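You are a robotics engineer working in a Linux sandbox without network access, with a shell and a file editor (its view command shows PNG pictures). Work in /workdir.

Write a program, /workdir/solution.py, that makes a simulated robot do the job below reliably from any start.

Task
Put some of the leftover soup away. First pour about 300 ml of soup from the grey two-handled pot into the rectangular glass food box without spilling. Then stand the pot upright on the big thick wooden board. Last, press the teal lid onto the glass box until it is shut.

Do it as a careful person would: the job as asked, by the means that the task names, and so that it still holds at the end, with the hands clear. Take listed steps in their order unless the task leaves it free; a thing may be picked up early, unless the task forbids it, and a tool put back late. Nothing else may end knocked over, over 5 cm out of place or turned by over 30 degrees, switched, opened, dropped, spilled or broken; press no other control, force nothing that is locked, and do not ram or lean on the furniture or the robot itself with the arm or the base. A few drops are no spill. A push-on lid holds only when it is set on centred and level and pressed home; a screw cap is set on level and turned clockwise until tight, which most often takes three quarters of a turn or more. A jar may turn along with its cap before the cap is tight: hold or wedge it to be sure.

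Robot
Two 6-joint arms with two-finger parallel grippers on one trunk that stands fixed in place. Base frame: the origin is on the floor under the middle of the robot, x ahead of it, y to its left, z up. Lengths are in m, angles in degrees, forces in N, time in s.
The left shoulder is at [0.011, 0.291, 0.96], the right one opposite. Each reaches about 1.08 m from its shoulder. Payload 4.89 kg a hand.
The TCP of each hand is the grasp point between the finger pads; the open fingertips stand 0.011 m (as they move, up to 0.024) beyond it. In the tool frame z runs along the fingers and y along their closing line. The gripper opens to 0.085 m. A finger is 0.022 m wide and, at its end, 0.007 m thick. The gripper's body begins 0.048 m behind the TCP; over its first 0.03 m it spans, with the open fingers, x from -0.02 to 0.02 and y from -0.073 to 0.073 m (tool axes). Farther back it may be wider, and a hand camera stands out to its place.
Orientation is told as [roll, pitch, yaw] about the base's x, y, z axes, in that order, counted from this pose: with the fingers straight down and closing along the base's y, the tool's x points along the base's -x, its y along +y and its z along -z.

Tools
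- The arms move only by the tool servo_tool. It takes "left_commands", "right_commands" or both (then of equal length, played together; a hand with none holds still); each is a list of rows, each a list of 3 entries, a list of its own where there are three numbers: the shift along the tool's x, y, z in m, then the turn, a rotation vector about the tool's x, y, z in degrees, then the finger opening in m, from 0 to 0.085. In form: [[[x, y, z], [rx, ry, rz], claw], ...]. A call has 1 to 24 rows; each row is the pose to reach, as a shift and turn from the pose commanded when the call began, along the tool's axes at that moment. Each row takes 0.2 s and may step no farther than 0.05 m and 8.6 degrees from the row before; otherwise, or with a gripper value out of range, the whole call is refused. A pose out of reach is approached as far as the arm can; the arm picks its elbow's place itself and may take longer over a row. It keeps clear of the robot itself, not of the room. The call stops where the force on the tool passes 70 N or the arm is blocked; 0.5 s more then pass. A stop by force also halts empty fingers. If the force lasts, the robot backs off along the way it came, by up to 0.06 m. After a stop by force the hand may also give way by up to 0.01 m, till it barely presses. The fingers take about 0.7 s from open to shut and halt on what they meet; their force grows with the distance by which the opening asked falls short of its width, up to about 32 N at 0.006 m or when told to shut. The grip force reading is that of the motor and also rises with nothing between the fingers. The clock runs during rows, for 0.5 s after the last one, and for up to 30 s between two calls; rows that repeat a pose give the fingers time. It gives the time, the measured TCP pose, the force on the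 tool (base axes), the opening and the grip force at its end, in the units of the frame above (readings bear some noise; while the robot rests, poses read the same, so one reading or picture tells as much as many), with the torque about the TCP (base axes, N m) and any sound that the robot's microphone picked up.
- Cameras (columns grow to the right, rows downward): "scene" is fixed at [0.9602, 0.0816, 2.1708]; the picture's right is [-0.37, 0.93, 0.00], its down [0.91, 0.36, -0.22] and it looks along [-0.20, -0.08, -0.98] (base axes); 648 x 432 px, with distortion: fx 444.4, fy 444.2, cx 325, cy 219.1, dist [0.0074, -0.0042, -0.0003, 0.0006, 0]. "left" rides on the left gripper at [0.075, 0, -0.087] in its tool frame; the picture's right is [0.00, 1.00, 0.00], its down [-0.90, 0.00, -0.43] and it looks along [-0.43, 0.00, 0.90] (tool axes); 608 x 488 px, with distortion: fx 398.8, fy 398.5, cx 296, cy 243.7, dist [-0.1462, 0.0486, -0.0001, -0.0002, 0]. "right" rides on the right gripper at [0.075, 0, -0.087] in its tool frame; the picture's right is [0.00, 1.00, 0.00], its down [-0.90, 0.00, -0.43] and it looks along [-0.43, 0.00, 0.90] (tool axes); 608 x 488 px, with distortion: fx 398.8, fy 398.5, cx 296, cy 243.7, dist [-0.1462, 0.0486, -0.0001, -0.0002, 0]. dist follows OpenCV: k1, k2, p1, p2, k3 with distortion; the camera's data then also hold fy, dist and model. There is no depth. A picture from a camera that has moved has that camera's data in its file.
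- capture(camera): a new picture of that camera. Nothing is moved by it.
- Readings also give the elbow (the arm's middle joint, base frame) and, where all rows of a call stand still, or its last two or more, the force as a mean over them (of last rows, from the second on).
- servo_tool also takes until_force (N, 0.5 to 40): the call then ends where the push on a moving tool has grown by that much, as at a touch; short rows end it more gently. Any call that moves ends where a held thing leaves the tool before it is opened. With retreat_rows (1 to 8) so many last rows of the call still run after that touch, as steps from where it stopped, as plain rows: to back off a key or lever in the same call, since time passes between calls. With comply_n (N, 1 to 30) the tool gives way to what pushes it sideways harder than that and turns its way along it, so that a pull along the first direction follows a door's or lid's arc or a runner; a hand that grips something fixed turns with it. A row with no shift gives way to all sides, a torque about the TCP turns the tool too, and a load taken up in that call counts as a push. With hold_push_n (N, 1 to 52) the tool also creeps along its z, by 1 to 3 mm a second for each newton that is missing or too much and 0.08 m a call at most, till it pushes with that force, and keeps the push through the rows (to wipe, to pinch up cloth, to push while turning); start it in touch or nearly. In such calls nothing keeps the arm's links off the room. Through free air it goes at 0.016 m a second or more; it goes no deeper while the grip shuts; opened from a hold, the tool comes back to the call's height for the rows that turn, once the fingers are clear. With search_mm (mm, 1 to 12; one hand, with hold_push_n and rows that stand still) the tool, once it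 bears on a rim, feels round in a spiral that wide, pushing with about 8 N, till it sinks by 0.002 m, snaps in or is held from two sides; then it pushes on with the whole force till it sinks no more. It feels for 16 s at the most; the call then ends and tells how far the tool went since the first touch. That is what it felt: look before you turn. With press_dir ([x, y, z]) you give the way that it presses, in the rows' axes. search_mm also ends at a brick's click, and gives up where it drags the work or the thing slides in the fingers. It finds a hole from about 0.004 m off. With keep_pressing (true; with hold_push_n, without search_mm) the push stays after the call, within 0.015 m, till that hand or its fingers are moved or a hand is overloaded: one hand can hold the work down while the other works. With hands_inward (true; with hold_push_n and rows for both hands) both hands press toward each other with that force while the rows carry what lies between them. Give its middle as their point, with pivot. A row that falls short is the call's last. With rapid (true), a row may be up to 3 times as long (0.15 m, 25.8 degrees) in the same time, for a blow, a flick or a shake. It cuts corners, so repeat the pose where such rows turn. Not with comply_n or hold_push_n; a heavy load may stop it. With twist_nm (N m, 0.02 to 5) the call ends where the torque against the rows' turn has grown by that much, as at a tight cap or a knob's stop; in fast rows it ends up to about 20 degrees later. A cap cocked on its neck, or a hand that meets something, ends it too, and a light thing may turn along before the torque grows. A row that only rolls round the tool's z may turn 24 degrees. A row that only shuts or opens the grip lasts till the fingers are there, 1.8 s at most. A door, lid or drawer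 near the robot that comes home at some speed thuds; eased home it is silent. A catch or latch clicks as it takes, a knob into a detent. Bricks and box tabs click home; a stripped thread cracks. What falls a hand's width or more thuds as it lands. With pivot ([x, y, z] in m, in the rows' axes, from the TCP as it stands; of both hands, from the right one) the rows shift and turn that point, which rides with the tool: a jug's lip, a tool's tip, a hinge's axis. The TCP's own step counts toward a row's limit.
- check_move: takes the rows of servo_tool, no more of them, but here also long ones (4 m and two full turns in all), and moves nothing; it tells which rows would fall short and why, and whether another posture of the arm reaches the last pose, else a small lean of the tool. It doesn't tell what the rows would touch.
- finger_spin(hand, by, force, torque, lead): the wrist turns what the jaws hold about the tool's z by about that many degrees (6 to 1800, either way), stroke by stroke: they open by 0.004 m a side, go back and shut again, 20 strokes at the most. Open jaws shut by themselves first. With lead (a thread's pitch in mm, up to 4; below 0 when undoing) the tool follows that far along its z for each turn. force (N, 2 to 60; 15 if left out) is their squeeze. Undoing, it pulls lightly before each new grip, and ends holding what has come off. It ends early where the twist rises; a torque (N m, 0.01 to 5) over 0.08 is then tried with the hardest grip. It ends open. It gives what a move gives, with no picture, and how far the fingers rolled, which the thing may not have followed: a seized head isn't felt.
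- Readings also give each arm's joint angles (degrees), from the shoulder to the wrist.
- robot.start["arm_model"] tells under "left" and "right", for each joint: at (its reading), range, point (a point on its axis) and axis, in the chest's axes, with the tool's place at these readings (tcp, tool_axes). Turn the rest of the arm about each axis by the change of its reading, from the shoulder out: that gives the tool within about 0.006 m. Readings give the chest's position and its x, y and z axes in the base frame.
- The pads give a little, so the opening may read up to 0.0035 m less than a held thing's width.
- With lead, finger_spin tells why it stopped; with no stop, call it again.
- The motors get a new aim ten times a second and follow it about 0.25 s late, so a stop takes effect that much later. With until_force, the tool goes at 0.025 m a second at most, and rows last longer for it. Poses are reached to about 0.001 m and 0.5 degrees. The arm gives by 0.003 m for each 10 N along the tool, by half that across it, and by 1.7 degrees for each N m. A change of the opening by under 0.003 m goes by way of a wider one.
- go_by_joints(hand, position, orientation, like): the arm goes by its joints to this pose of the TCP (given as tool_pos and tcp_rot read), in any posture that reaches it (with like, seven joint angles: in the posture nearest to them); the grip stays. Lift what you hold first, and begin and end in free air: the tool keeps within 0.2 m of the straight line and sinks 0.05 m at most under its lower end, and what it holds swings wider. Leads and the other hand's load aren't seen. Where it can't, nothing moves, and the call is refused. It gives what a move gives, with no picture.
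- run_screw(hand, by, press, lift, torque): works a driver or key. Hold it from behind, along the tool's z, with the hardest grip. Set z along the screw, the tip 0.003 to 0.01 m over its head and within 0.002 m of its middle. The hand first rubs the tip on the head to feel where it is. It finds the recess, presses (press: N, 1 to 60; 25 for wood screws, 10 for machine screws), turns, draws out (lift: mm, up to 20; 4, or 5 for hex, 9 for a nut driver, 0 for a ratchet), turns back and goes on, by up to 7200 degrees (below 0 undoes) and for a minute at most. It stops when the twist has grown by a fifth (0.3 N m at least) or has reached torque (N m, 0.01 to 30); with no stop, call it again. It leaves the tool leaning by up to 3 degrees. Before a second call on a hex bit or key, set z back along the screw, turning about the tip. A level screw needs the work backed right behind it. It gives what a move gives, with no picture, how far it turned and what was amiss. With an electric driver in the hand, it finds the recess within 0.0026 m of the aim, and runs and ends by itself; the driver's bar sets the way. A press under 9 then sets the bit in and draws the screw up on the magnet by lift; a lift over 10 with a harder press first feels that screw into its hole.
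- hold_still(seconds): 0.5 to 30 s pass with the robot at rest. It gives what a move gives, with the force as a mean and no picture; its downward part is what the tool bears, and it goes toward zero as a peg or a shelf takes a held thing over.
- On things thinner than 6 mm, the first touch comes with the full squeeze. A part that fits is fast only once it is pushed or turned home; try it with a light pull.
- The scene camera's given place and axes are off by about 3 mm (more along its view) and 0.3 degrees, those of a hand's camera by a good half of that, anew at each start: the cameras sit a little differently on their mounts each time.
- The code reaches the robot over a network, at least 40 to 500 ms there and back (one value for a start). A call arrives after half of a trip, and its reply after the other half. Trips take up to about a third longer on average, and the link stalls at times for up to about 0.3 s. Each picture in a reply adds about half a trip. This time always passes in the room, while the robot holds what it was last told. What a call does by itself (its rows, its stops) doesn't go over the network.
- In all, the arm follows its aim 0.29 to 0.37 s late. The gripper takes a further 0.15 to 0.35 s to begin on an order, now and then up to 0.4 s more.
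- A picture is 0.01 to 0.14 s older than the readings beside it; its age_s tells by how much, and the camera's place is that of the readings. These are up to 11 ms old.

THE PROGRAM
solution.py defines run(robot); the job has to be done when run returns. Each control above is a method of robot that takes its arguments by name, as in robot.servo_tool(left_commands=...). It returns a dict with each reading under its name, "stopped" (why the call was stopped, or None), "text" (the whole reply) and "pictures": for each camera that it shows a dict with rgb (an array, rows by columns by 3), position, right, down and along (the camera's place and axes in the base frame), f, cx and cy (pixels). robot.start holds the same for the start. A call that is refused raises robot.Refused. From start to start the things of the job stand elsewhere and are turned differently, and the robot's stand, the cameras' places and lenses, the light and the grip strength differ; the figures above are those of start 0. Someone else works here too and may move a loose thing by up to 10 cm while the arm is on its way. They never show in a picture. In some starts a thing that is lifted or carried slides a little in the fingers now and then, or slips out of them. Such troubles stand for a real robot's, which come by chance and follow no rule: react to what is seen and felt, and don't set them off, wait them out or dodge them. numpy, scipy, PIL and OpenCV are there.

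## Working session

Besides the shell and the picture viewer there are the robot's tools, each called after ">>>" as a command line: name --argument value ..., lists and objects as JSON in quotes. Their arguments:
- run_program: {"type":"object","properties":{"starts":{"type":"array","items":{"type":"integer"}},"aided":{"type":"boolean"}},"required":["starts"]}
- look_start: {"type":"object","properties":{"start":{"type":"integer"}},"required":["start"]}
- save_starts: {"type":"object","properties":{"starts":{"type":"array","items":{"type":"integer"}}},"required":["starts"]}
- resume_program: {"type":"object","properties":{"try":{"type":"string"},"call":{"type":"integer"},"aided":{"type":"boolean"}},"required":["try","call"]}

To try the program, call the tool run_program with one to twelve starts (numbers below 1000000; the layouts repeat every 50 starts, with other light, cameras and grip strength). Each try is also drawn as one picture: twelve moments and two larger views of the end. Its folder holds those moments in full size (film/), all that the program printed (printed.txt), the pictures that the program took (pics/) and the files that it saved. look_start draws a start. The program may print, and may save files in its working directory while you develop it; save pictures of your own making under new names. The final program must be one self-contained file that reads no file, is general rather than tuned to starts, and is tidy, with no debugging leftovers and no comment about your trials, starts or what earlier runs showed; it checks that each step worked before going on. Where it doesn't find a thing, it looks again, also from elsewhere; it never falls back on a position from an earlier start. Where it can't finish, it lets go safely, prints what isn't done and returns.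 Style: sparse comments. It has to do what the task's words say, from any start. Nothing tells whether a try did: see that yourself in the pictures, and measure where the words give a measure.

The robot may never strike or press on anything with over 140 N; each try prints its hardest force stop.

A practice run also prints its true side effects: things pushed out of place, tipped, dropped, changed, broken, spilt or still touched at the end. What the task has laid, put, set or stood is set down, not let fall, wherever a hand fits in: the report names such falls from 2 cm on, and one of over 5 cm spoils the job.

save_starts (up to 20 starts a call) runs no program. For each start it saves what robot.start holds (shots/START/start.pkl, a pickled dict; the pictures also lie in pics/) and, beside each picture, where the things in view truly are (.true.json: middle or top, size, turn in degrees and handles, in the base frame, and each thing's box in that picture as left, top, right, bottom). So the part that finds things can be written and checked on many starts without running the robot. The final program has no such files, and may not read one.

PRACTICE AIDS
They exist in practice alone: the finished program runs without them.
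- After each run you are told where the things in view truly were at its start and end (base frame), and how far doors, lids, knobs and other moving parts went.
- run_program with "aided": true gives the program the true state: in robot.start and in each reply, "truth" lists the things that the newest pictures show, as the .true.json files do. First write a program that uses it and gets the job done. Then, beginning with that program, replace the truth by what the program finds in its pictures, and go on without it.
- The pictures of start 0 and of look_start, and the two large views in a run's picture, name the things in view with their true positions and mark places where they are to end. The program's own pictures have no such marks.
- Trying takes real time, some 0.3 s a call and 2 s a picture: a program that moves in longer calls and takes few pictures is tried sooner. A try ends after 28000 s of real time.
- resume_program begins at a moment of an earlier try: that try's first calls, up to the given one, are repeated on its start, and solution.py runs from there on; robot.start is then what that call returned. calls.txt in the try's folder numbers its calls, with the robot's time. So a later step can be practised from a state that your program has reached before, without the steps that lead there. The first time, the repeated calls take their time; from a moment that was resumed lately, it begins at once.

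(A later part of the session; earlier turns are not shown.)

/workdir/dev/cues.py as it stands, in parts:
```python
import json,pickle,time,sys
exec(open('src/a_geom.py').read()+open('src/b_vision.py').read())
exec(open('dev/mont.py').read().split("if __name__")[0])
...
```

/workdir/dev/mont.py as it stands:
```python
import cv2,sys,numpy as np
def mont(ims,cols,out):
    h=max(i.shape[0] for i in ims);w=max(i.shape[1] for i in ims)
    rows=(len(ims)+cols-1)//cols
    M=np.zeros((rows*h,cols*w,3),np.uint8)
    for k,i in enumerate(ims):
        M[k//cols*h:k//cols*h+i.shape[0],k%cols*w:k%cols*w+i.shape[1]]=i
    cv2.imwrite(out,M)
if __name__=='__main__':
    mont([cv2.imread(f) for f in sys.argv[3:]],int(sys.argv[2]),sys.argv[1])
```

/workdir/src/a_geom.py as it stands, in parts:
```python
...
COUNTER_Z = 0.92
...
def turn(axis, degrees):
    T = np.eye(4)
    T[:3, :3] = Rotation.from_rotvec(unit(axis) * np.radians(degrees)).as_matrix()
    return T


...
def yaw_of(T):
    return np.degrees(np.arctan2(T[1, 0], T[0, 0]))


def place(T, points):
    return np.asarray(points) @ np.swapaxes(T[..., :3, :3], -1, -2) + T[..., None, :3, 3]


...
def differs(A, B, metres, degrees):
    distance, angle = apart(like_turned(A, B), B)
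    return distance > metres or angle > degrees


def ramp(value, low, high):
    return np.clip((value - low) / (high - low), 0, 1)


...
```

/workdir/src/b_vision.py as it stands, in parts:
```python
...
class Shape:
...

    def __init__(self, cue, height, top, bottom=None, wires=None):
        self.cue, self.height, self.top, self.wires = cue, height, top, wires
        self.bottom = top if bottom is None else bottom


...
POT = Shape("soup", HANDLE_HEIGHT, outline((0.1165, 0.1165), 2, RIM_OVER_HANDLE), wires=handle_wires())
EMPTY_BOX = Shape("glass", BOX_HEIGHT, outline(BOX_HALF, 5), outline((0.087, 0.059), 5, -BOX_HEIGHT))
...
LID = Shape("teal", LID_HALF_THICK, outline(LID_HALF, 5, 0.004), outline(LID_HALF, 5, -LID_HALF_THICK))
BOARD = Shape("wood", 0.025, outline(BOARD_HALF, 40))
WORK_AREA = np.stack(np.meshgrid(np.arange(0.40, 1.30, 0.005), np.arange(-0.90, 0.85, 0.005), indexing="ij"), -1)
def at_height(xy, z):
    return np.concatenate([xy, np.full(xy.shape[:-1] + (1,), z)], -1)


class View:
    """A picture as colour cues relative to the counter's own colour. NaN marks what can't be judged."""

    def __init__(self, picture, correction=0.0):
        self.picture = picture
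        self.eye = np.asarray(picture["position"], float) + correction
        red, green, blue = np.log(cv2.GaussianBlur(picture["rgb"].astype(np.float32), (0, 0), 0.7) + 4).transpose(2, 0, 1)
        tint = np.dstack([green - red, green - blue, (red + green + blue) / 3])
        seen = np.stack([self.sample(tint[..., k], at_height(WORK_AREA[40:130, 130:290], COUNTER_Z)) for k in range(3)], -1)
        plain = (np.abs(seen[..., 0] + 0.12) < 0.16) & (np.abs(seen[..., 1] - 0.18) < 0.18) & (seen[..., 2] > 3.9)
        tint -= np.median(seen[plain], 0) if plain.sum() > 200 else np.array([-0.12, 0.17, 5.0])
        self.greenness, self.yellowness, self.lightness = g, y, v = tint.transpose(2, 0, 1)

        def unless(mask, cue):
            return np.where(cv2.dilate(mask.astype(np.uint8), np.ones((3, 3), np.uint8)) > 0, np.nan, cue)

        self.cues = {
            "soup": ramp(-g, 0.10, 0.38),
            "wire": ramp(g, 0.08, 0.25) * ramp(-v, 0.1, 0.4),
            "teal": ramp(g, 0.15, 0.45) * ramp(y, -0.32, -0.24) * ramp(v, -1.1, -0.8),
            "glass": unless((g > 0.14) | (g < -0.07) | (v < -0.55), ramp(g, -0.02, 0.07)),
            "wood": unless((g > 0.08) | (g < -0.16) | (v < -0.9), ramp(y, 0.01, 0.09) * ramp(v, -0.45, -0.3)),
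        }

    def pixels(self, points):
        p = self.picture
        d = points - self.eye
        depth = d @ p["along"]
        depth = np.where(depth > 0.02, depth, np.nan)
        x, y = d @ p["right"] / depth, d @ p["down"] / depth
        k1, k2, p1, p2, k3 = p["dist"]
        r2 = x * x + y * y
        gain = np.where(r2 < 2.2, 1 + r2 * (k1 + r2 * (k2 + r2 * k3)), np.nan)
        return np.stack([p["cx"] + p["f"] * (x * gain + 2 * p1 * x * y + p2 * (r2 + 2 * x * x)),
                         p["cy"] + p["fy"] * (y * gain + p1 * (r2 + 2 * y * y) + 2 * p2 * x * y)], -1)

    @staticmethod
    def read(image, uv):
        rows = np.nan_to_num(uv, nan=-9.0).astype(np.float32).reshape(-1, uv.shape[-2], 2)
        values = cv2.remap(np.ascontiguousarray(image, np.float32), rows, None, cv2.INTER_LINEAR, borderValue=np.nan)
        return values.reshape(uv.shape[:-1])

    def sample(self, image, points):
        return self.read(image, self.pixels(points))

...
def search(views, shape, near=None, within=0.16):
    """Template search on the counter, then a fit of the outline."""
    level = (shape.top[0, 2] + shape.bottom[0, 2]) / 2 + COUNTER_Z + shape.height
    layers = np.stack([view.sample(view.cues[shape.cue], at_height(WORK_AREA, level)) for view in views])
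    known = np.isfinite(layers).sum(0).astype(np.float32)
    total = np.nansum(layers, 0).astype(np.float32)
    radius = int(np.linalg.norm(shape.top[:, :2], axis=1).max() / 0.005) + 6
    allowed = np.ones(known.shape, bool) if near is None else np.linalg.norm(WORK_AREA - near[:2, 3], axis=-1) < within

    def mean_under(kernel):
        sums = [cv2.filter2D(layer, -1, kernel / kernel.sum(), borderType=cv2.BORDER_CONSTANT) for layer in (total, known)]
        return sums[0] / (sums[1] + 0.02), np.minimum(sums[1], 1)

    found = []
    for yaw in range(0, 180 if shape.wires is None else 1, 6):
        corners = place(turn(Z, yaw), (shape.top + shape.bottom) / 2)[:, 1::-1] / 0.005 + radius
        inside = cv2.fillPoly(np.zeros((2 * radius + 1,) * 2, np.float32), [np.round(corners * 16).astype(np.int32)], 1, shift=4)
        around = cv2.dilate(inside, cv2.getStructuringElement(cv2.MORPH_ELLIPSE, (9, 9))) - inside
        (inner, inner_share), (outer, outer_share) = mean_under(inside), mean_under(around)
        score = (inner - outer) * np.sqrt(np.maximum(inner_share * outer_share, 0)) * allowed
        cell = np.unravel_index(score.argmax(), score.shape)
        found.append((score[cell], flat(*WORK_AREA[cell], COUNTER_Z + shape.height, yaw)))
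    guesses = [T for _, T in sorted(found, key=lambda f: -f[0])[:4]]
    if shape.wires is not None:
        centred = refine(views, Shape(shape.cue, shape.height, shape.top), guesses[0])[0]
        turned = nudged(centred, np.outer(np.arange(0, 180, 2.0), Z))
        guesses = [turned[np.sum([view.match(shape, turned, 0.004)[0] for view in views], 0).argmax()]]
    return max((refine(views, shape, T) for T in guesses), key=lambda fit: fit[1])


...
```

View /workdir/dev/m.png

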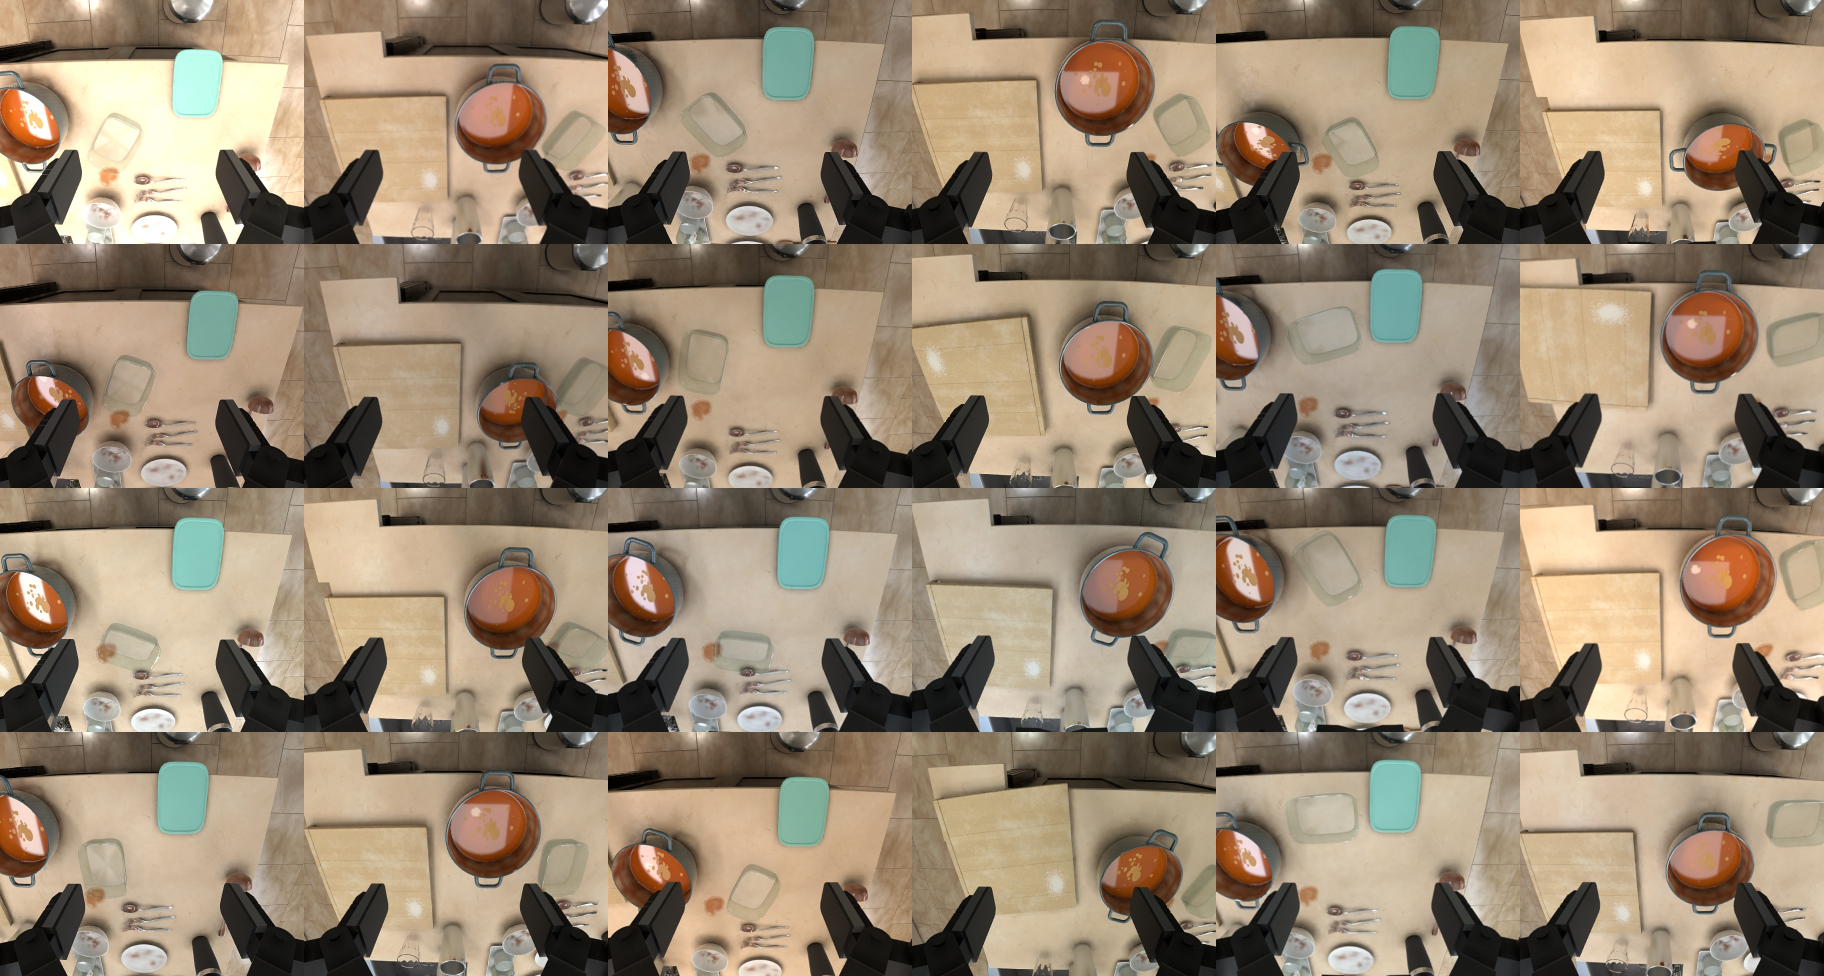

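```bash
cd /workdir && python3 - <<'E'
s=open('src/b_vision.py').read()
a=s.index('class View:');b=s.index('    def pixels(self')
s=s[:a]+'''class View:
    """A picture as colour cues relative to the counter's own colour. NaN marks what can't be judged."""

    def __init__(self, picture, correction=0.0):
        self.picture = picture
        self.eye = np.asarray(picture["position"], float) + correction
        rgb = cv2.GaussianBlur(picture["rgb"].astype(np.float32), (0, 0), 0.7)
        red, green, blue = np.log(rgb + 4).transpose(2, 0, 1)
        layers = [green - red, green - blue, blue, rgb[..., 0]]
        g, y, v, r = (self.sample(layer, at_height(WORK_AREA[45:130, 130:290], COUNTER_Z)) for layer in layers)
        plain = (np.abs(g + 0.11) < 0.15) & (np.abs(y - 0.17) < 0.18) & (v > 3.9)

        def usual(values, where, default):
            return np.median(values[where]) if where.sum() > 150 else default

        clipped = (rgb[..., 0] > 248) & (rgb[..., 1] > 205)
        g = np.where(clipped, 0, layers[0] - usual(g, plain & (r < 248), -0.12))
        y = layers[1] - usual(y, plain & (r < 248), 0.16)
        v = layers[2] - usual(v, plain, 4.9)
        self.greenness, self.lightness = g, v
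        glare = (y < -0.1) & (v > 0)
        teal = ramp(g, 0.15, 0.45) * ramp(y, -0.32, -0.24) * ramp(v, -1.1, -0.8)

        def unless(mask, cue):
            return np.where(cv2.dilate(mask.astype(np.uint8), np.ones((3, 3), np.uint8)) > 0, np.nan, cue)

        self.cues = {
            "soup": ramp(-g, 0.10, 0.38),
            "wire": ramp(g, 0.08, 0.25) * ramp(-v, 0.0, 0.3),
            "teal": teal,
            "glass": unless((g > 0.14) | (g < -0.07) | (v < -0.6) | (y < -0.1),
                            np.where(clipped, ramp(-v, 0.0, 0.15), ramp(g, -0.02, 0.07))),
            "wood": unless((g > 0.08) | (g < -0.16) | (v < -0.9), ramp(y, 0.01, 0.09) * ramp(v, -0.5, -0.35)),
        }

'''+s[b:]
s=s.replace("def __init__(self, cue, height, top, bottom=None, wires=None):\n        self.cue, self.height, self.top, self.wires = cue, height, top, wires",
"def __init__(self, cue, height, top, bottom=None, wires=None):\n        self.cue, self.height, self.top, self.wires = cue, height, top, wires")
s=s.replace('''    allowed = np.ones(known.shape, bool) if near is None else np.linalg.norm(WORK_AREA - near[:2, 3], axis=-1) < within
''','''    allowed = (WORK_AREA[..., 0] > 0.5) & (WORK_AREA[..., 0] < 1.1) & (np.abs(WORK_AREA[..., 1]) < 0.7)
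    if near is not None:
        allowed &= np.linalg.norm(WORK_AREA - near[:2, 3], axis=-1) < within
''')
s=s.replace("score = (inner - outer) * np.sqrt(np.maximum(inner_share * outer_share, 0)) * allowed","score = (inner - outer) * inner_share * outer_share * allowed")
open('src/b_vision.py','w').write(s)
E
cat > dev/tv.py <<'E'
import json,pickle,time,sys
exec(open('src/a_geom.py').read()+open('src/b_vision.py').read())
def lay(s): return {x['name']:x for x in json.load(open(f'shots/{s}/pics/000_scene.true.json'))['things']}
def err(T,t,off=0): return '%5.1f %5.1f %5.1f'%(*(1000*(T[:2,3]-t['centre'][:2])),(yaw_of(T)+off-t['yaw']+90)%180-90)
ALL=((POT,'enamel pot',90),(EMPTY_BOX,'glass food box',0),(BOARD,'pastry board',0),(LID,'box lid',0))
def line(vs,L,which=ALL):
    o=''
    for sh,n,off in which:
        T,q=search(vs,sh)
        o+=' | %s q%.2f'%(err(T,L[n],off) if n in L else '%.3f %.3f %3.0f'%(*T[:2,3],(yaw_of(T)+90)%180-90),q)
    return o
if __name__=='__main__':
  if sys.argv[1]=='scene':
    for s in range(40):
        v=View(pickle.load(open(f'shots/{s}/start.pkl','rb'))['pictures']['scene']);print('%2d'%s,line([v],lay(s)))
  else:
    for s in (24,26,13,19,27,36,3,16,15,34,17,5):
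        V={n:View(pickle.load(open(f'runs/010_start{s}/{n}.pkl','rb'))['pic']) for n in('sl','sr')}
        print('%2d'%s,'L',line([V['sl']],lay(s),ALL[1::2]),'R',line([V['sr']],lay(s),ALL[:3]))
E
python3 dev/tv.py scene & python3 dev/tv.py hand > /tmp/h.txt; wait; cat /tmp/h.txt
```

```text
 0  |   2.8   2.0  -0.2 q0.65 |   0.8   1.3   0.3 q0.29 |  -2.0   4.5   0.2 q0.35 | 0.619 0.401   0 q0.69
 1  |  -0.7   2.3   0.2 q0.63 | -27.2  34.8  84.3 q0.13 |  -5.2   5.3  -0.9 q0.20 |  -1.7   3.8  -0.3 q0.68
 2  |   3.3   0.8   0.1 q0.65 | -19.7 -33.5 -87.8 q0.13 |   1.0   3.3   0.1 q0.29 |   1.8   0.5   0.1 q0.64
 3  |   3.5  -8.2   0.3 q0.61 |   0.8  -8.5  -0.5 q0.28 |   3.3  -6.7   0.3 q0.32 | 0.619 0.390   0 q0.67
 4  |   4.3  -2.7  -0.7 q0.59 |   3.5  -3.7  -0.5 q0.30 |  -0.2  -0.7   0.2 q0.33 |   2.5  -4.2   0.3 q0.66
 5  |  -7.7  -2.0   0.3 q0.69 |  -7.7  -3.5  -0.6 q0.34 | -14.5   0.3   0.5 q0.25 |  -9.0  -4.5   0.0 q0.64
 6  |  -8.0   2.0  -0.4 q0.67 | -339.2 -716.0  53.1 q0.06 | -13.7   3.5   0.0 q0.38 | 0.661 0.405  -1 q0.69
 7  |  -5.0  -6.2  -0.1 q0.67 |  -6.2  -7.7   0.1 q0.31 |  -9.0 -15.2   0.5 q0.24 |  -6.7 -10.0   0.1 q0.61
 8  |  -2.0   0.8   0.2 q0.65 | -149.0 -793.7  11.3 q0.17 |  -4.7   4.0   0.7 q0.19 |  -5.2   2.8  -0.4 q0.67
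 9  |   2.8   3.8  -0.2 q0.64 |   1.5   6.5   1.1 q0.32 |  -2.5   0.5   0.8 q0.27 |   0.0   5.3   0.1 q0.64
10  |  -4.0   0.5   0.7 q0.66 |  -6.0  -1.2   0.7 q0.33 |  -8.2   4.8   0.4 q0.32 | 0.613 0.398   0 q0.64
11  |  -7.0  -2.7   0.8 q0.58 |  -9.7  -5.2  -0.5 q0.26 |  -9.2  -1.2   0.4 q0.45 | 0.610 0.393   0 q0.62
12  |  -3.0  -4.0  -0.4 q0.60 |  -2.7  -5.0  -0.6 q0.30 |  -9.0  -5.2  -0.0 q0.39 |  -3.2  -5.7  -0.1 q0.65
13  |   0.8  -2.5  -0.5 q0.69 | -35.2   8.8  86.2 q0.13 |  -2.2  -0.5  -0.4 q0.30 |   1.8  -4.5   0.3 q0.65
14  |   3.3  -3.0   0.8 q0.63 |  35.0 -23.5  86.7 q0.15 |   1.3  -8.0   0.8 q0.24 |   0.0  -1.7  -0.1 q0.63
15  |   5.0   7.8  -0.6 q0.66 |  19.0  51.0  88.7 q0.13 |  -1.0  10.0  -0.5 q0.38 |   5.0  13.0  -0.3 q0.68
16  |   5.0   4.3   0.6 q0.64 |   3.3   5.5  -0.6 q0.27 |   2.8   7.3   0.4 q0.28 | 0.623 0.403   0 q0.67
17  |   4.3  10.0  -0.0 q0.67 |  -7.2  49.8  84.0 q0.13 |   1.8  14.5  -0.2 q0.25 |   3.8  14.0  -0.4 q0.67
18  |  -1.0   4.0  -0.1 q0.62 |  -0.7   3.8  -0.1 q0.32 |  -6.2   5.0   0.5 q0.41 | 0.669 0.453   0 q0.63
19  |   1.5  -7.2  -0.8 q0.63 |   1.3  -7.7   0.9 q0.30 |  -2.0  -8.0  -0.2 q0.26 | 0.671 0.442  -0 q0.67
20  |  -2.5   6.5   0.3 q0.64 |  -3.7   4.3  -0.4 q0.32 |  -6.2   7.5   1.2 q0.31 |  -5.7   3.3   0.4 q0.68
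21  |  -5.5  -4.0   0.4 q0.63 |  -6.0  -6.2  -0.6 q0.29 |  -9.2  -3.2   0.0 q0.40 | 0.614 0.343  -0 q0.62
22  |   2.5   2.8   0.2 q0.60 |   2.0   0.5   0.4 q0.33 |  -0.7   7.8   0.3 q0.35 |   1.0  -0.5   0.4 q0.61
23  |   0.3  -2.5   0.1 q0.65 |  -1.0  -4.0  -0.0 q0.31 |  -3.7  -5.2   0.8 q0.33 |  -2.7  -4.7   0.5 q0.63
24  |   1.3   2.5  -0.1 q0.57 |   0.8   1.0  -0.2 q0.29 |   3.3   3.3   0.5 q0.39 | 0.671 0.401   0 q0.64
25  |  -3.0  -1.0   0.0 q0.60 |  25.3  -2.7 -76.1 q0.13 |  -5.0   2.0   0.5 q0.43 |  -8.0   1.3   0.0 q0.65
26  |  -3.5  -1.2  -0.2 q0.60 | -151.5 395.8 -36.0 q0.23 |  -3.7 -11.5   1.0 q0.31 |  -3.0  -3.0   0.1 q0.57
27  |  -0.7   1.8   0.2 q0.65 |  -1.0  -0.2  -0.0 q0.33 |  -5.0   4.0   0.4 q0.39 | 0.618 0.349  -0 q0.62
28  |   3.5  13.5  -0.1 q0.63 | -19.2  49.3  84.6 q0.15 |  -1.7  18.0  -0.3 q0.28 | 0.621 0.370  -0 q0.66
29  |  -5.2   9.0   0.2 q0.65 |  20.8  42.0 -87.7 q0.14 |  -8.5   7.8   0.3 q0.31 | 0.613 0.412  -0 q0.65
30  |   4.0  -1.7   0.7 q0.64 | -11.5  32.5  82.5 q0.10 |   1.8   2.5   0.8 q0.27 | 0.622 0.447   0 q0.61
31  |   3.8   3.3  -0.2 q0.68 | -32.7  21.5 -86.3 q0.14 |  -0.5   2.0   0.3 q0.31 |   2.8   1.8   0.4 q0.65
32  |   3.3   0.5  -0.2 q0.65 |   3.0   1.0  -0.7 q0.25 |  -3.0  -4.5   0.6 q0.35 | 0.623 0.351  -0 q0.66
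33  |   9.0  -3.2  -0.0 q0.61 |   6.8  -5.0   0.3 q0.29 |   4.0  -1.2   0.3 q0.27 | 0.628 0.443   1 q0.67
34  |  -0.7   1.8  -0.2 q0.59 |  -1.5   0.3  -0.7 q0.29 |   3.0   0.5   0.1 q0.41 | 0.618 0.350  -0 q0.64
35  |  -2.7  -3.2  -0.2 q0.61 |  13.5 -33.2  80.7 q0.11 |  -7.2  -2.7   0.1 q0.34 | 0.615 0.347   0 q0.62
36  |  -3.2  -0.5  -0.1 q0.68 |  -4.0  -1.2  -0.1 q0.30 |  -6.7  -1.5   0.1 q0.32 |  -4.7  -1.7   0.1 q0.65
37  |   3.0   2.5   0.1 q0.61 |  42.0  20.5  89.1 q0.13 |  -5.0   4.0   0.1 q0.30 | 0.622 0.454  -0 q0.65
38  |   1.3   2.5  -0.5 q0.63 | -18.2  37.0  86.1 q0.14 |  -2.0   3.3   0.1 q0.36 |  -1.0   3.3   0.1 q0.64
39  |   4.3   0.5   0.8 q0.64 | -12.0  41.0 -86.3 q0.11 |   2.3   4.0   1.7 q0.29 | 0.620 0.451   1 q0.66
24 L  |  57.3  24.8 -39.7 q0.06 | 0.669 0.399  -0 q0.38 R  |  -1.2   0.0  -0.2 q0.52 | -10.5  46.8  89.9 q0.12 |   1.0   2.0   1.0 q0.33
26 L  | -38.7   6.5  86.2 q0.16 |   2.0  -2.2  -0.1 q0.64 R  |  -1.7  -1.0  -0.4 q0.65 |  -0.5   0.8  -0.3 q0.36 |   2.0   1.8   0.7 q0.32
13 L  |  -2.0   0.0  -0.2 q0.37 |  -2.5  -0.7   0.0 q0.67 R  |  -2.7  -0.5  -0.5 q0.47 |  -1.7  -1.2   0.4 q0.23 |  -3.0   2.3   0.3 q0.28
19 L  |   1.3  -1.2   0.2 q0.35 | 0.670 0.450  -0 q0.70 R  |  -0.5   0.0  -0.6 q0.45 | -18.2  40.8 -86.5 q0.13 |  -0.2   0.0   0.9 q0.31
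27 L  |  38.3  20.3 -89.2 q0.14 | 0.623 0.348  -0 q0.67 R  |   0.5   1.3   0.4 q0.49 |   1.8   3.0  -1.2 q0.31 |   1.0  -5.7  -1.1 q0.31
36 L  |  -2.7   0.5   0.1 q0.42 |  -2.5   0.8  -0.0 q0.71 R  |  -2.5   0.5  -0.5 q0.68 |  30.0 -12.5 -77.9 q0.13 |  -4.0   0.8   0.1 q0.31
 3 L  |  35.8  16.3  89.8 q0.19 | 0.618 0.401  -0 q0.74 R  |  -2.0   2.0  -0.2 q0.60 |   0.3   5.5  -0.4 q0.25 |  -4.0   3.3   0.2 q0.37
16 L  |  -0.2   1.5  -1.5 q0.28 | 0.620 0.401  -0 q0.68 R  |  -2.7   0.8  -0.0 q0.68 |  -0.2 -28.5  69.9 q0.08 |   3.5   2.3   0.3 q0.28
15 L  |   1.0  -2.7  -0.2 q0.40 |   1.8  -5.0   0.3 q0.51 R  |   4.3  -2.5  -0.4 q0.68 |   5.0  -3.2  -0.3 q0.21 |   6.5 -12.2   0.8 q0.35
34 L  | -19.5  29.5 -89.8 q0.13 | 0.620 0.351   0 q0.69 R  |  -1.0  -1.0  -0.5 q0.66 | -23.2  24.8  80.8 q0.15 |   4.8  -1.0  -0.0 q0.32
17 L  |  -1.0  -2.5  -1.1 q0.36 |  -1.5  -1.5  -0.5 q0.68 R  |   2.5   3.8  -0.6 q0.49 |  46.5  20.8 -88.5 q0.12 |   3.3   4.5   0.4 q0.30
 5 L  |  -0.5   2.5   0.1 q0.40 |   0.3   1.5   0.1 q0.63 R  |  -0.7   0.3   0.4 q0.53 | -27.0 -26.0  88.0 q0.15 | -13.2   1.3  -0.2 q0.18
```

```bash
cd /workdir && cat > /tmp/d.py <<'E'
import sys;sys.argv=['','x'];__name__='m'
exec(open('dev/tv.py').read())
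exec(open('dev/mont.py').read().split("if __name__")[0])
ims=[]
for s in (1,2,6,8,13,26,28,35):
    v=View(pickle.load(open(f'shots/{s}/start.pkl','rb'))['pictures']['scene'])
    L=v.sample(v.cues['glass'],at_height(WORK_AREA,.95))[20:160,150:320]
    im=np.dstack([np.nan_to_num(L)*255]*3);im[np.isnan(L)]=(120,0,0);ims.append(cv2.resize(im.astype(np.uint8),None,fx=2.5,fy=2.5,interpolation=0))
mont(ims,4,'dev/m.png')
E
python3 /tmp/d.py
```

```text
(no output)
```

View /workdir/dev/m.png

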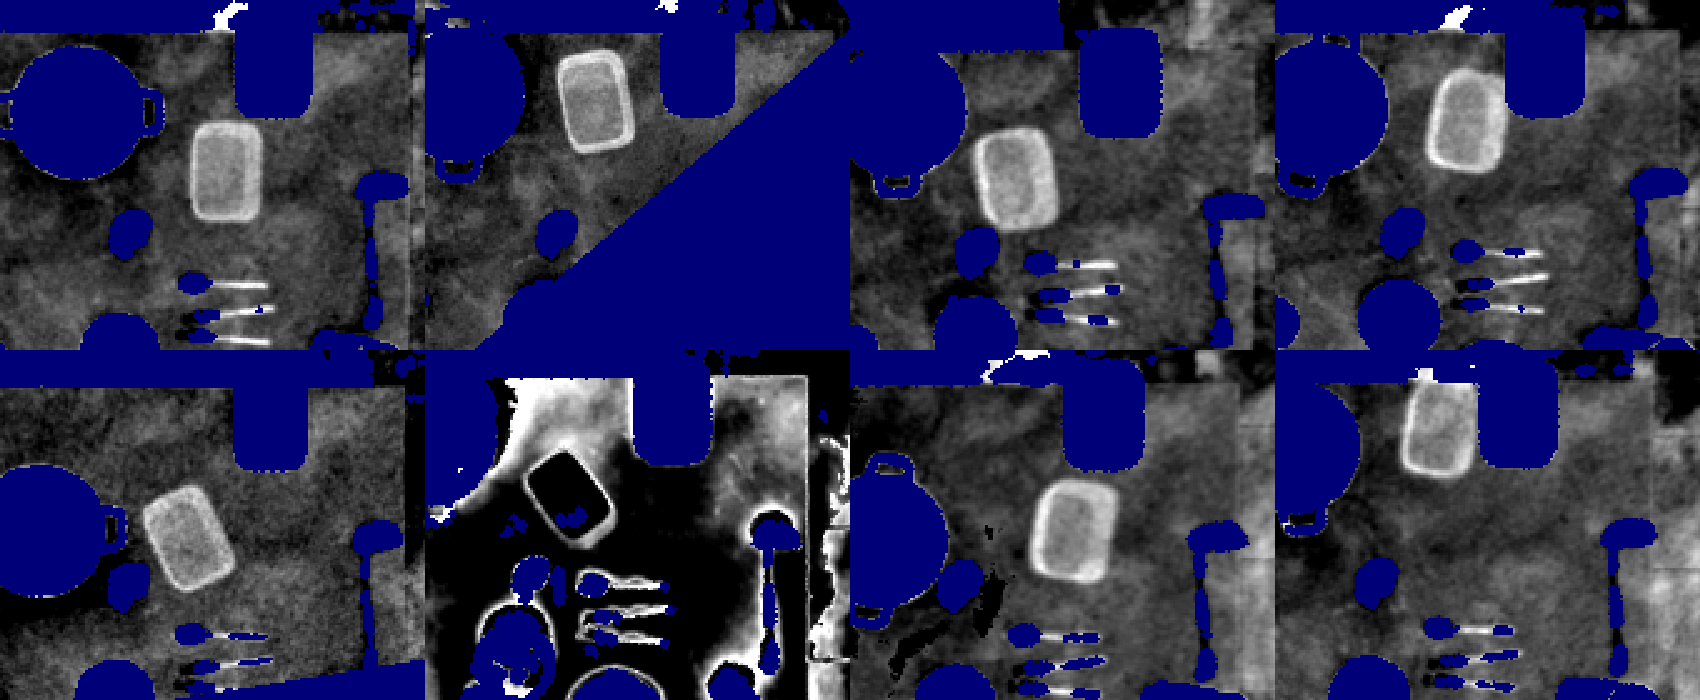

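```bash
cd /workdir && cat > /tmp/d.py <<'E'
import sys;sys.argv=['','x'];__name__='m'
src=open('dev/tv.py').read().replace("open('src/b_vision.py').read()","open('src/b_vision.py').read().replace('    guesses = [T for','    print([(round(float(a),2),round(yaw_of(T)),*T[:2,3].round(3).tolist()) for a,T in found]);cv2.imwrite(\"dev/m.png\",cv2.resize(np.hstack([inside,around])*255,None,fx=4,fy=4))\\n    guesses = [T for')")
exec(src)
v=View(pickle.load(open(f'shots/1/start.pkl','rb'))['pictures']['scene'])
print(search([v],EMPTY_BOX))
E
python3 /tmp/d.py
```

```text
[(0.2, 0, 0.84, 0.295), (0.2, 6, 0.84, 0.3), (0.18, 12, 0.57, -0.47), (0.17, 18, 0.57, -0.465), (0.17, 24, 0.555, -0.475), (0.17, 30, 0.555, -0.475), (0.18, 36, 0.55, -0.475), (0.18, 42, 0.805, 0.31), (0.19, 48, 0.805, 0.31), (0.19, 54, 0.805, 0.31), (0.2, 60, 0.805, 0.31), (0.2, 66, 0.805, 0.31), (0.21, 72, 0.805, 0.31), (0.21, 78, 0.805, 0.305), (0.21, 84, 0.55, -0.485), (0.21, 90, 0.81, 0.295), (0.21, 96, 0.55, -0.5), (0.2, 102, 0.81, 0.285), (0.2, 108, 0.81, 0.285), (0.19, 114, 0.81, 0.285), (0.19, 120, 0.81, 0.285), (0.19, 126, 0.805, 0.28), (0.18, 132, 0.805, 0.28), (0.18, 138, 0.81, 0.28), (0.17, 144, 0.81, 0.28), (0.16, 150, 0.55, -0.5), (0.16, 156, 0.56, -0.495), (0.17, 162, 0.835, 0.295), (0.18, 168, 0.84, 0.3), (0.2, 174, 0.84, 0.295)]
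(array([[ 0.11686731, -0.99314754,  0.        ,  0.81675   ],
       [ 0.99314754,  0.11686731,  0.        ,  0.32375   ],
       [ 0.        ,  0.        ,  1.        ,  0.979     ],
       [ 0.        ,  0.        ,  0.        ,  1.        ]]), np.float32(0.12654217))[ WARN:0@0.530] global loadsave.cpp:1063 imwrite_ Unsupported depth image for selected encoder is fallbacked to CV_8U.
```

View /workdir/dev/m.png

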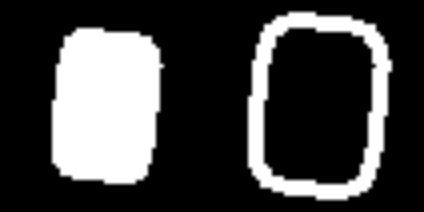

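```bash
cd /workdir && python3 - <<'E'
s=open('src/b_vision.py').read()
s=s.replace("max() / 0.005) + 6","max() / 0.005) + 8")
s=s.replace("place(turn(Z, yaw), (shape.top + shape.bottom) / 2)[:, 1::-1]","place(turn(Z, yaw), shape.top)[:, 1::-1]")
s=s.replace("""        around = cv2.dilate(inside, cv2.getStructuringElement(cv2.MORPH_ELLIPSE, (9, 9))) - inside
""","""        wide, close = (cv2.dilate(inside, cv2.getStructuringElement(cv2.MORPH_ELLIPSE, (n, n))) for n in (13, 5))
""").replace("mean_under(around)","mean_under(wide - close)")
s=s.replace("""    guesses = [T for _, T in sorted(found, key=lambda f: -f[0])[:4]]
""","""    guesses = []
    for _, T in sorted(found, key=lambda f: -f[0]):
        if len(guesses) < 3 and all(differs(T, other, 0.03, 15) for other in guesses):
            guesses.append(T)
""")
open('src/b_vision.py','w').write(s)
E
python3 dev/tv.py scene | cut -c1-80 & python3 dev/tv.py hand > /tmp/h.txt; wait; cat /tmp/h.txt
```

```text
 0  |   2.8   2.0  -0.2 q0.65 |   0.8   1.0   0.4 q0.29 |  -2.0   4.5   0.1 q0.3
 1  |  -0.7   2.3   0.2 q0.63 |  -0.5   5.0   0.4 q0.29 |  -5.2   5.0  -0.7 q0.2
 2  |   3.3   0.8   0.1 q0.65 |   2.8   0.5  -0.3 q0.33 |   1.0   3.3   0.1 q0.2
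 3  |   3.5  -8.2   0.3 q0.61 |   0.8  -8.5  -0.5 q0.28 |   3.3  -6.7   0.2 q0.3
 4  |   4.3  -2.7  -0.7 q0.59 |   3.5  -3.7  -0.5 q0.30 |   0.0  -1.0   0.3 q0.3
 5  |  -7.7  -2.0   0.3 q0.69 |  -7.7  -3.5  -0.6 q0.34 | -14.5   0.3   0.5 q0.2
 6  |  -8.0   2.0  -0.4 q0.67 |  -9.0   5.3  -1.0 q0.33 | -13.7   3.5   0.0 q0.3
 7  |  -5.0  -6.2  -0.1 q0.67 |  -6.5  -8.0   0.0 q0.31 |  -9.0 -15.2   0.5 q0.2
 8  |  -2.0   0.8   0.2 q0.65 |  -3.5   3.0   0.2 q0.28 |  -4.7   4.0   0.7 q0.1
 9  |   2.8   3.8  -0.2 q0.64 |   1.8   6.5   1.2 q0.32 |  -2.5   0.0   0.7 q0.2
10  |  -4.0   0.5   0.7 q0.66 |  -6.0  -1.2   0.7 q0.33 |  -8.2   4.8   0.4 q0.3
11  |  -7.0  -2.7   0.8 q0.58 |  -9.7  -5.5  -0.4 q0.26 |  -9.2  -1.2   0.4 q0.4
12  |  -3.0  -4.0  -0.4 q0.60 |  -2.7  -5.0  -0.6 q0.30 |  -9.0  -5.0   0.0 q0.3
13  |   0.8  -2.5  -0.5 q0.69 |   1.0  -4.2  -0.7 q0.31 |  -2.5  -0.5  -0.4 q0.3
14  |   3.3  -3.0   0.8 q0.63 |   1.3  -1.2   0.5 q0.33 |   1.5   3.0   0.1 q0.2
15  |   5.0   7.8  -0.6 q0.66 |   5.5  12.3  -1.4 q0.25 |  -1.0  10.0  -0.5 q0.3
16  |   5.0   4.3   0.6 q0.64 |   3.3   5.5  -0.6 q0.27 |   3.0   7.3   0.4 q0.2
17  |   4.3  10.0  -0.0 q0.67 |   5.0  13.0  -0.6 q0.30 |   1.8  14.5  -0.2 q0.2
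18  |  -1.0   4.0  -0.1 q0.62 |  -0.7   3.8   0.0 q0.32 |  -6.2   5.0   0.5 q0.4
19  |   1.5  -7.2  -0.8 q0.63 |   1.3  -7.7   0.7 q0.30 |  -2.2  -8.0  -0.2 q0.2
20  |  -2.5   6.5   0.3 q0.64 |  -3.7   4.5  -0.2 q0.32 |  -6.2   7.5   1.2 q0.3
21  |  -5.5  -4.0   0.4 q0.63 |  -6.2  -6.2  -0.4 q0.29 |  -9.2  -3.2   0.0 q0.4
22  |   2.5   2.8   0.2 q0.60 |   2.0   0.5   0.3 q0.33 |  -0.7   7.5   0.3 q0.3
23  |   0.3  -2.5   0.1 q0.65 |  -1.0  -4.0  -0.1 q0.31 |  -4.0  -5.0   0.7 q0.3
24  |   1.3   2.5  -0.1 q0.57 |   0.8   0.8  -0.1 q0.29 |   3.3   3.3   0.6 q0.3
25  |  -3.0  -1.0   0.0 q0.60 |  -7.2   3.8   2.0 q0.31 |  -5.0   2.3   0.5 q0.4
26  |  -3.5  -1.2  -0.2 q0.60 | -151.5 395.8 -36.0 q0.23 |  -2.7 -13.0   0.5 q0.
27  |  -0.7   1.8   0.2 q0.65 |  -1.0  -0.2  -0.1 q0.33 |  -4.7   3.8   0.4 q0.3
28  |   3.5  13.5  -0.1 q0.63 |   2.8  17.5   0.6 q0.32 |  -1.2  17.5  -0.7 q0.2
29  |  -5.2   9.0   0.2 q0.65 |  -6.0  11.3  -0.1 q0.33 |  -8.5   7.8   0.3 q0.3
30  |   4.0  -1.7   0.7 q0.64 |   2.0  -1.7  -1.7 q0.23 |   1.8   2.5   0.8 q0.2
31  |   3.8   3.3  -0.2 q0.68 |   3.0   3.5  -0.7 q0.35 |  -0.7   2.3   0.3 q0.3
32  |   3.3   0.5  -0.2 q0.65 |   3.0   1.0  -0.7 q0.25 |  -3.0  -4.5   0.6 q0.3
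33  |   9.0  -3.2  -0.0 q0.61 |   7.0  -5.0   0.0 q0.29 |   4.0  -1.2   0.3 q0.2
34  |  -0.7   1.8  -0.2 q0.59 |  -1.5   0.5  -0.4 q0.29 |   3.0   0.3   0.2 q0.4
35  |  -2.7  -3.2  -0.2 q0.61 |  -6.2  -1.2  -1.4 q0.20 |  -7.2  -2.7   0.1 q0.3
36  |  -3.2  -0.5  -0.1 q0.68 |  -4.0  -1.0  -0.1 q0.30 |  -6.7  -1.5   0.1 q0.3
37  |   3.0   2.5   0.1 q0.61 |   4.3   3.3  -0.5 q0.28 |  -5.2   3.8   0.2 q0.3
38  |   1.3   2.5  -0.5 q0.63 |   0.0   3.5   0.9 q0.30 |  -2.0   3.3   0.1 q0.3
39  |   4.3   0.5   0.8 q0.64 |   2.8   4.0   1.8 q0.25 |   2.3   4.3   1.6 q0.2
24 L  |  -5.0  -0.5   1.3 q0.22 | 0.669 0.398  -1 q0.38 R  |  -1.2   0.0  -0.2 q0.52 |  -1.5   2.3   0.3 q0.24 |   1.0   2.0   1.0 q0.33
26 L  |   1.5  -1.2  -0.3 q0.38 |   2.0  -2.2  -0.2 q0.64 R  |  -1.7  -1.0  -0.4 q0.65 |  -0.2   0.8  -0.3 q0.36 |   2.0   1.8   0.7 q0.32
13 L  |  -2.0   0.0  -0.2 q0.37 |  -2.5  -0.7  -0.1 q0.67 R  |  -2.7  -0.5  -0.5 q0.47 |  -1.7  -1.2   0.3 q0.23 |  -2.7   2.3   0.3 q0.28
19 L  |   1.3  -1.2   0.4 q0.35 | 0.670 0.450  -0 q0.70 R  |  -0.5   0.0  -0.5 q0.45 |   1.3   5.5   4.0 q0.19 |  -0.2   0.0   0.9 q0.31
27 L  |   4.5  -2.0  -0.5 q0.35 | 0.623 0.348  -0 q0.67 R  |   0.5   1.3   0.4 q0.49 |   1.8   2.8  -0.5 q0.31 |   1.0  -6.0  -1.0 q0.31
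36 L  |  -2.7   0.5   0.1 q0.42 |  -2.5   0.8   0.0 q0.71 R  |  -2.5   0.5  -0.5 q0.68 |  -1.5   1.5  -0.0 q0.23 |  -4.0   0.8   0.1 q0.31
 3 L  |  -1.7  -0.7  -1.7 q0.31 | 0.618 0.401  -0 q0.74 R  |  -2.0   2.0  -0.2 q0.60 |   0.3   5.5  -0.4 q0.25 |  -4.0   3.3   0.2 q0.37
16 L  |  -0.5   0.8  -1.7 q0.28 | 0.620 0.401  -0 q0.68 R  |  -2.7   0.8  -0.0 q0.68 |  -1.5   5.5  -0.7 q0.15 |   3.5   2.3   0.4 q0.28
15 L  |   1.0  -2.7  -0.2 q0.40 |   1.8  -5.0   0.3 q0.51 R  |   4.3  -2.5  -0.4 q0.68 |   5.3  -3.2  -0.2 q0.21 |   6.5 -11.7   0.8 q0.35
34 L  |   2.5   2.0   0.3 q0.31 | 0.620 0.351  -0 q0.69 R  |  -1.0  -1.0  -0.5 q0.66 |   0.8  -2.7  -1.0 q0.33 | -17.2 -23.0 -90.0 q0.31
17 L  |  -1.0  -2.5  -1.3 q0.36 |  -1.5  -1.2  -0.6 q0.68 R  |   2.5   4.0  -0.9 q0.49 |   7.8   8.3   1.0 q0.18 |   2.8   3.3   1.0 q0.30
 5 L  |  -0.5   2.5   0.0 q0.40 |   0.3   1.5  -0.0 q0.63 R  |  -0.7   0.3   0.4 q0.53 |   0.3   1.0  -0.4 q0.24 | -13.2   1.3  -0.2 q0.18
```

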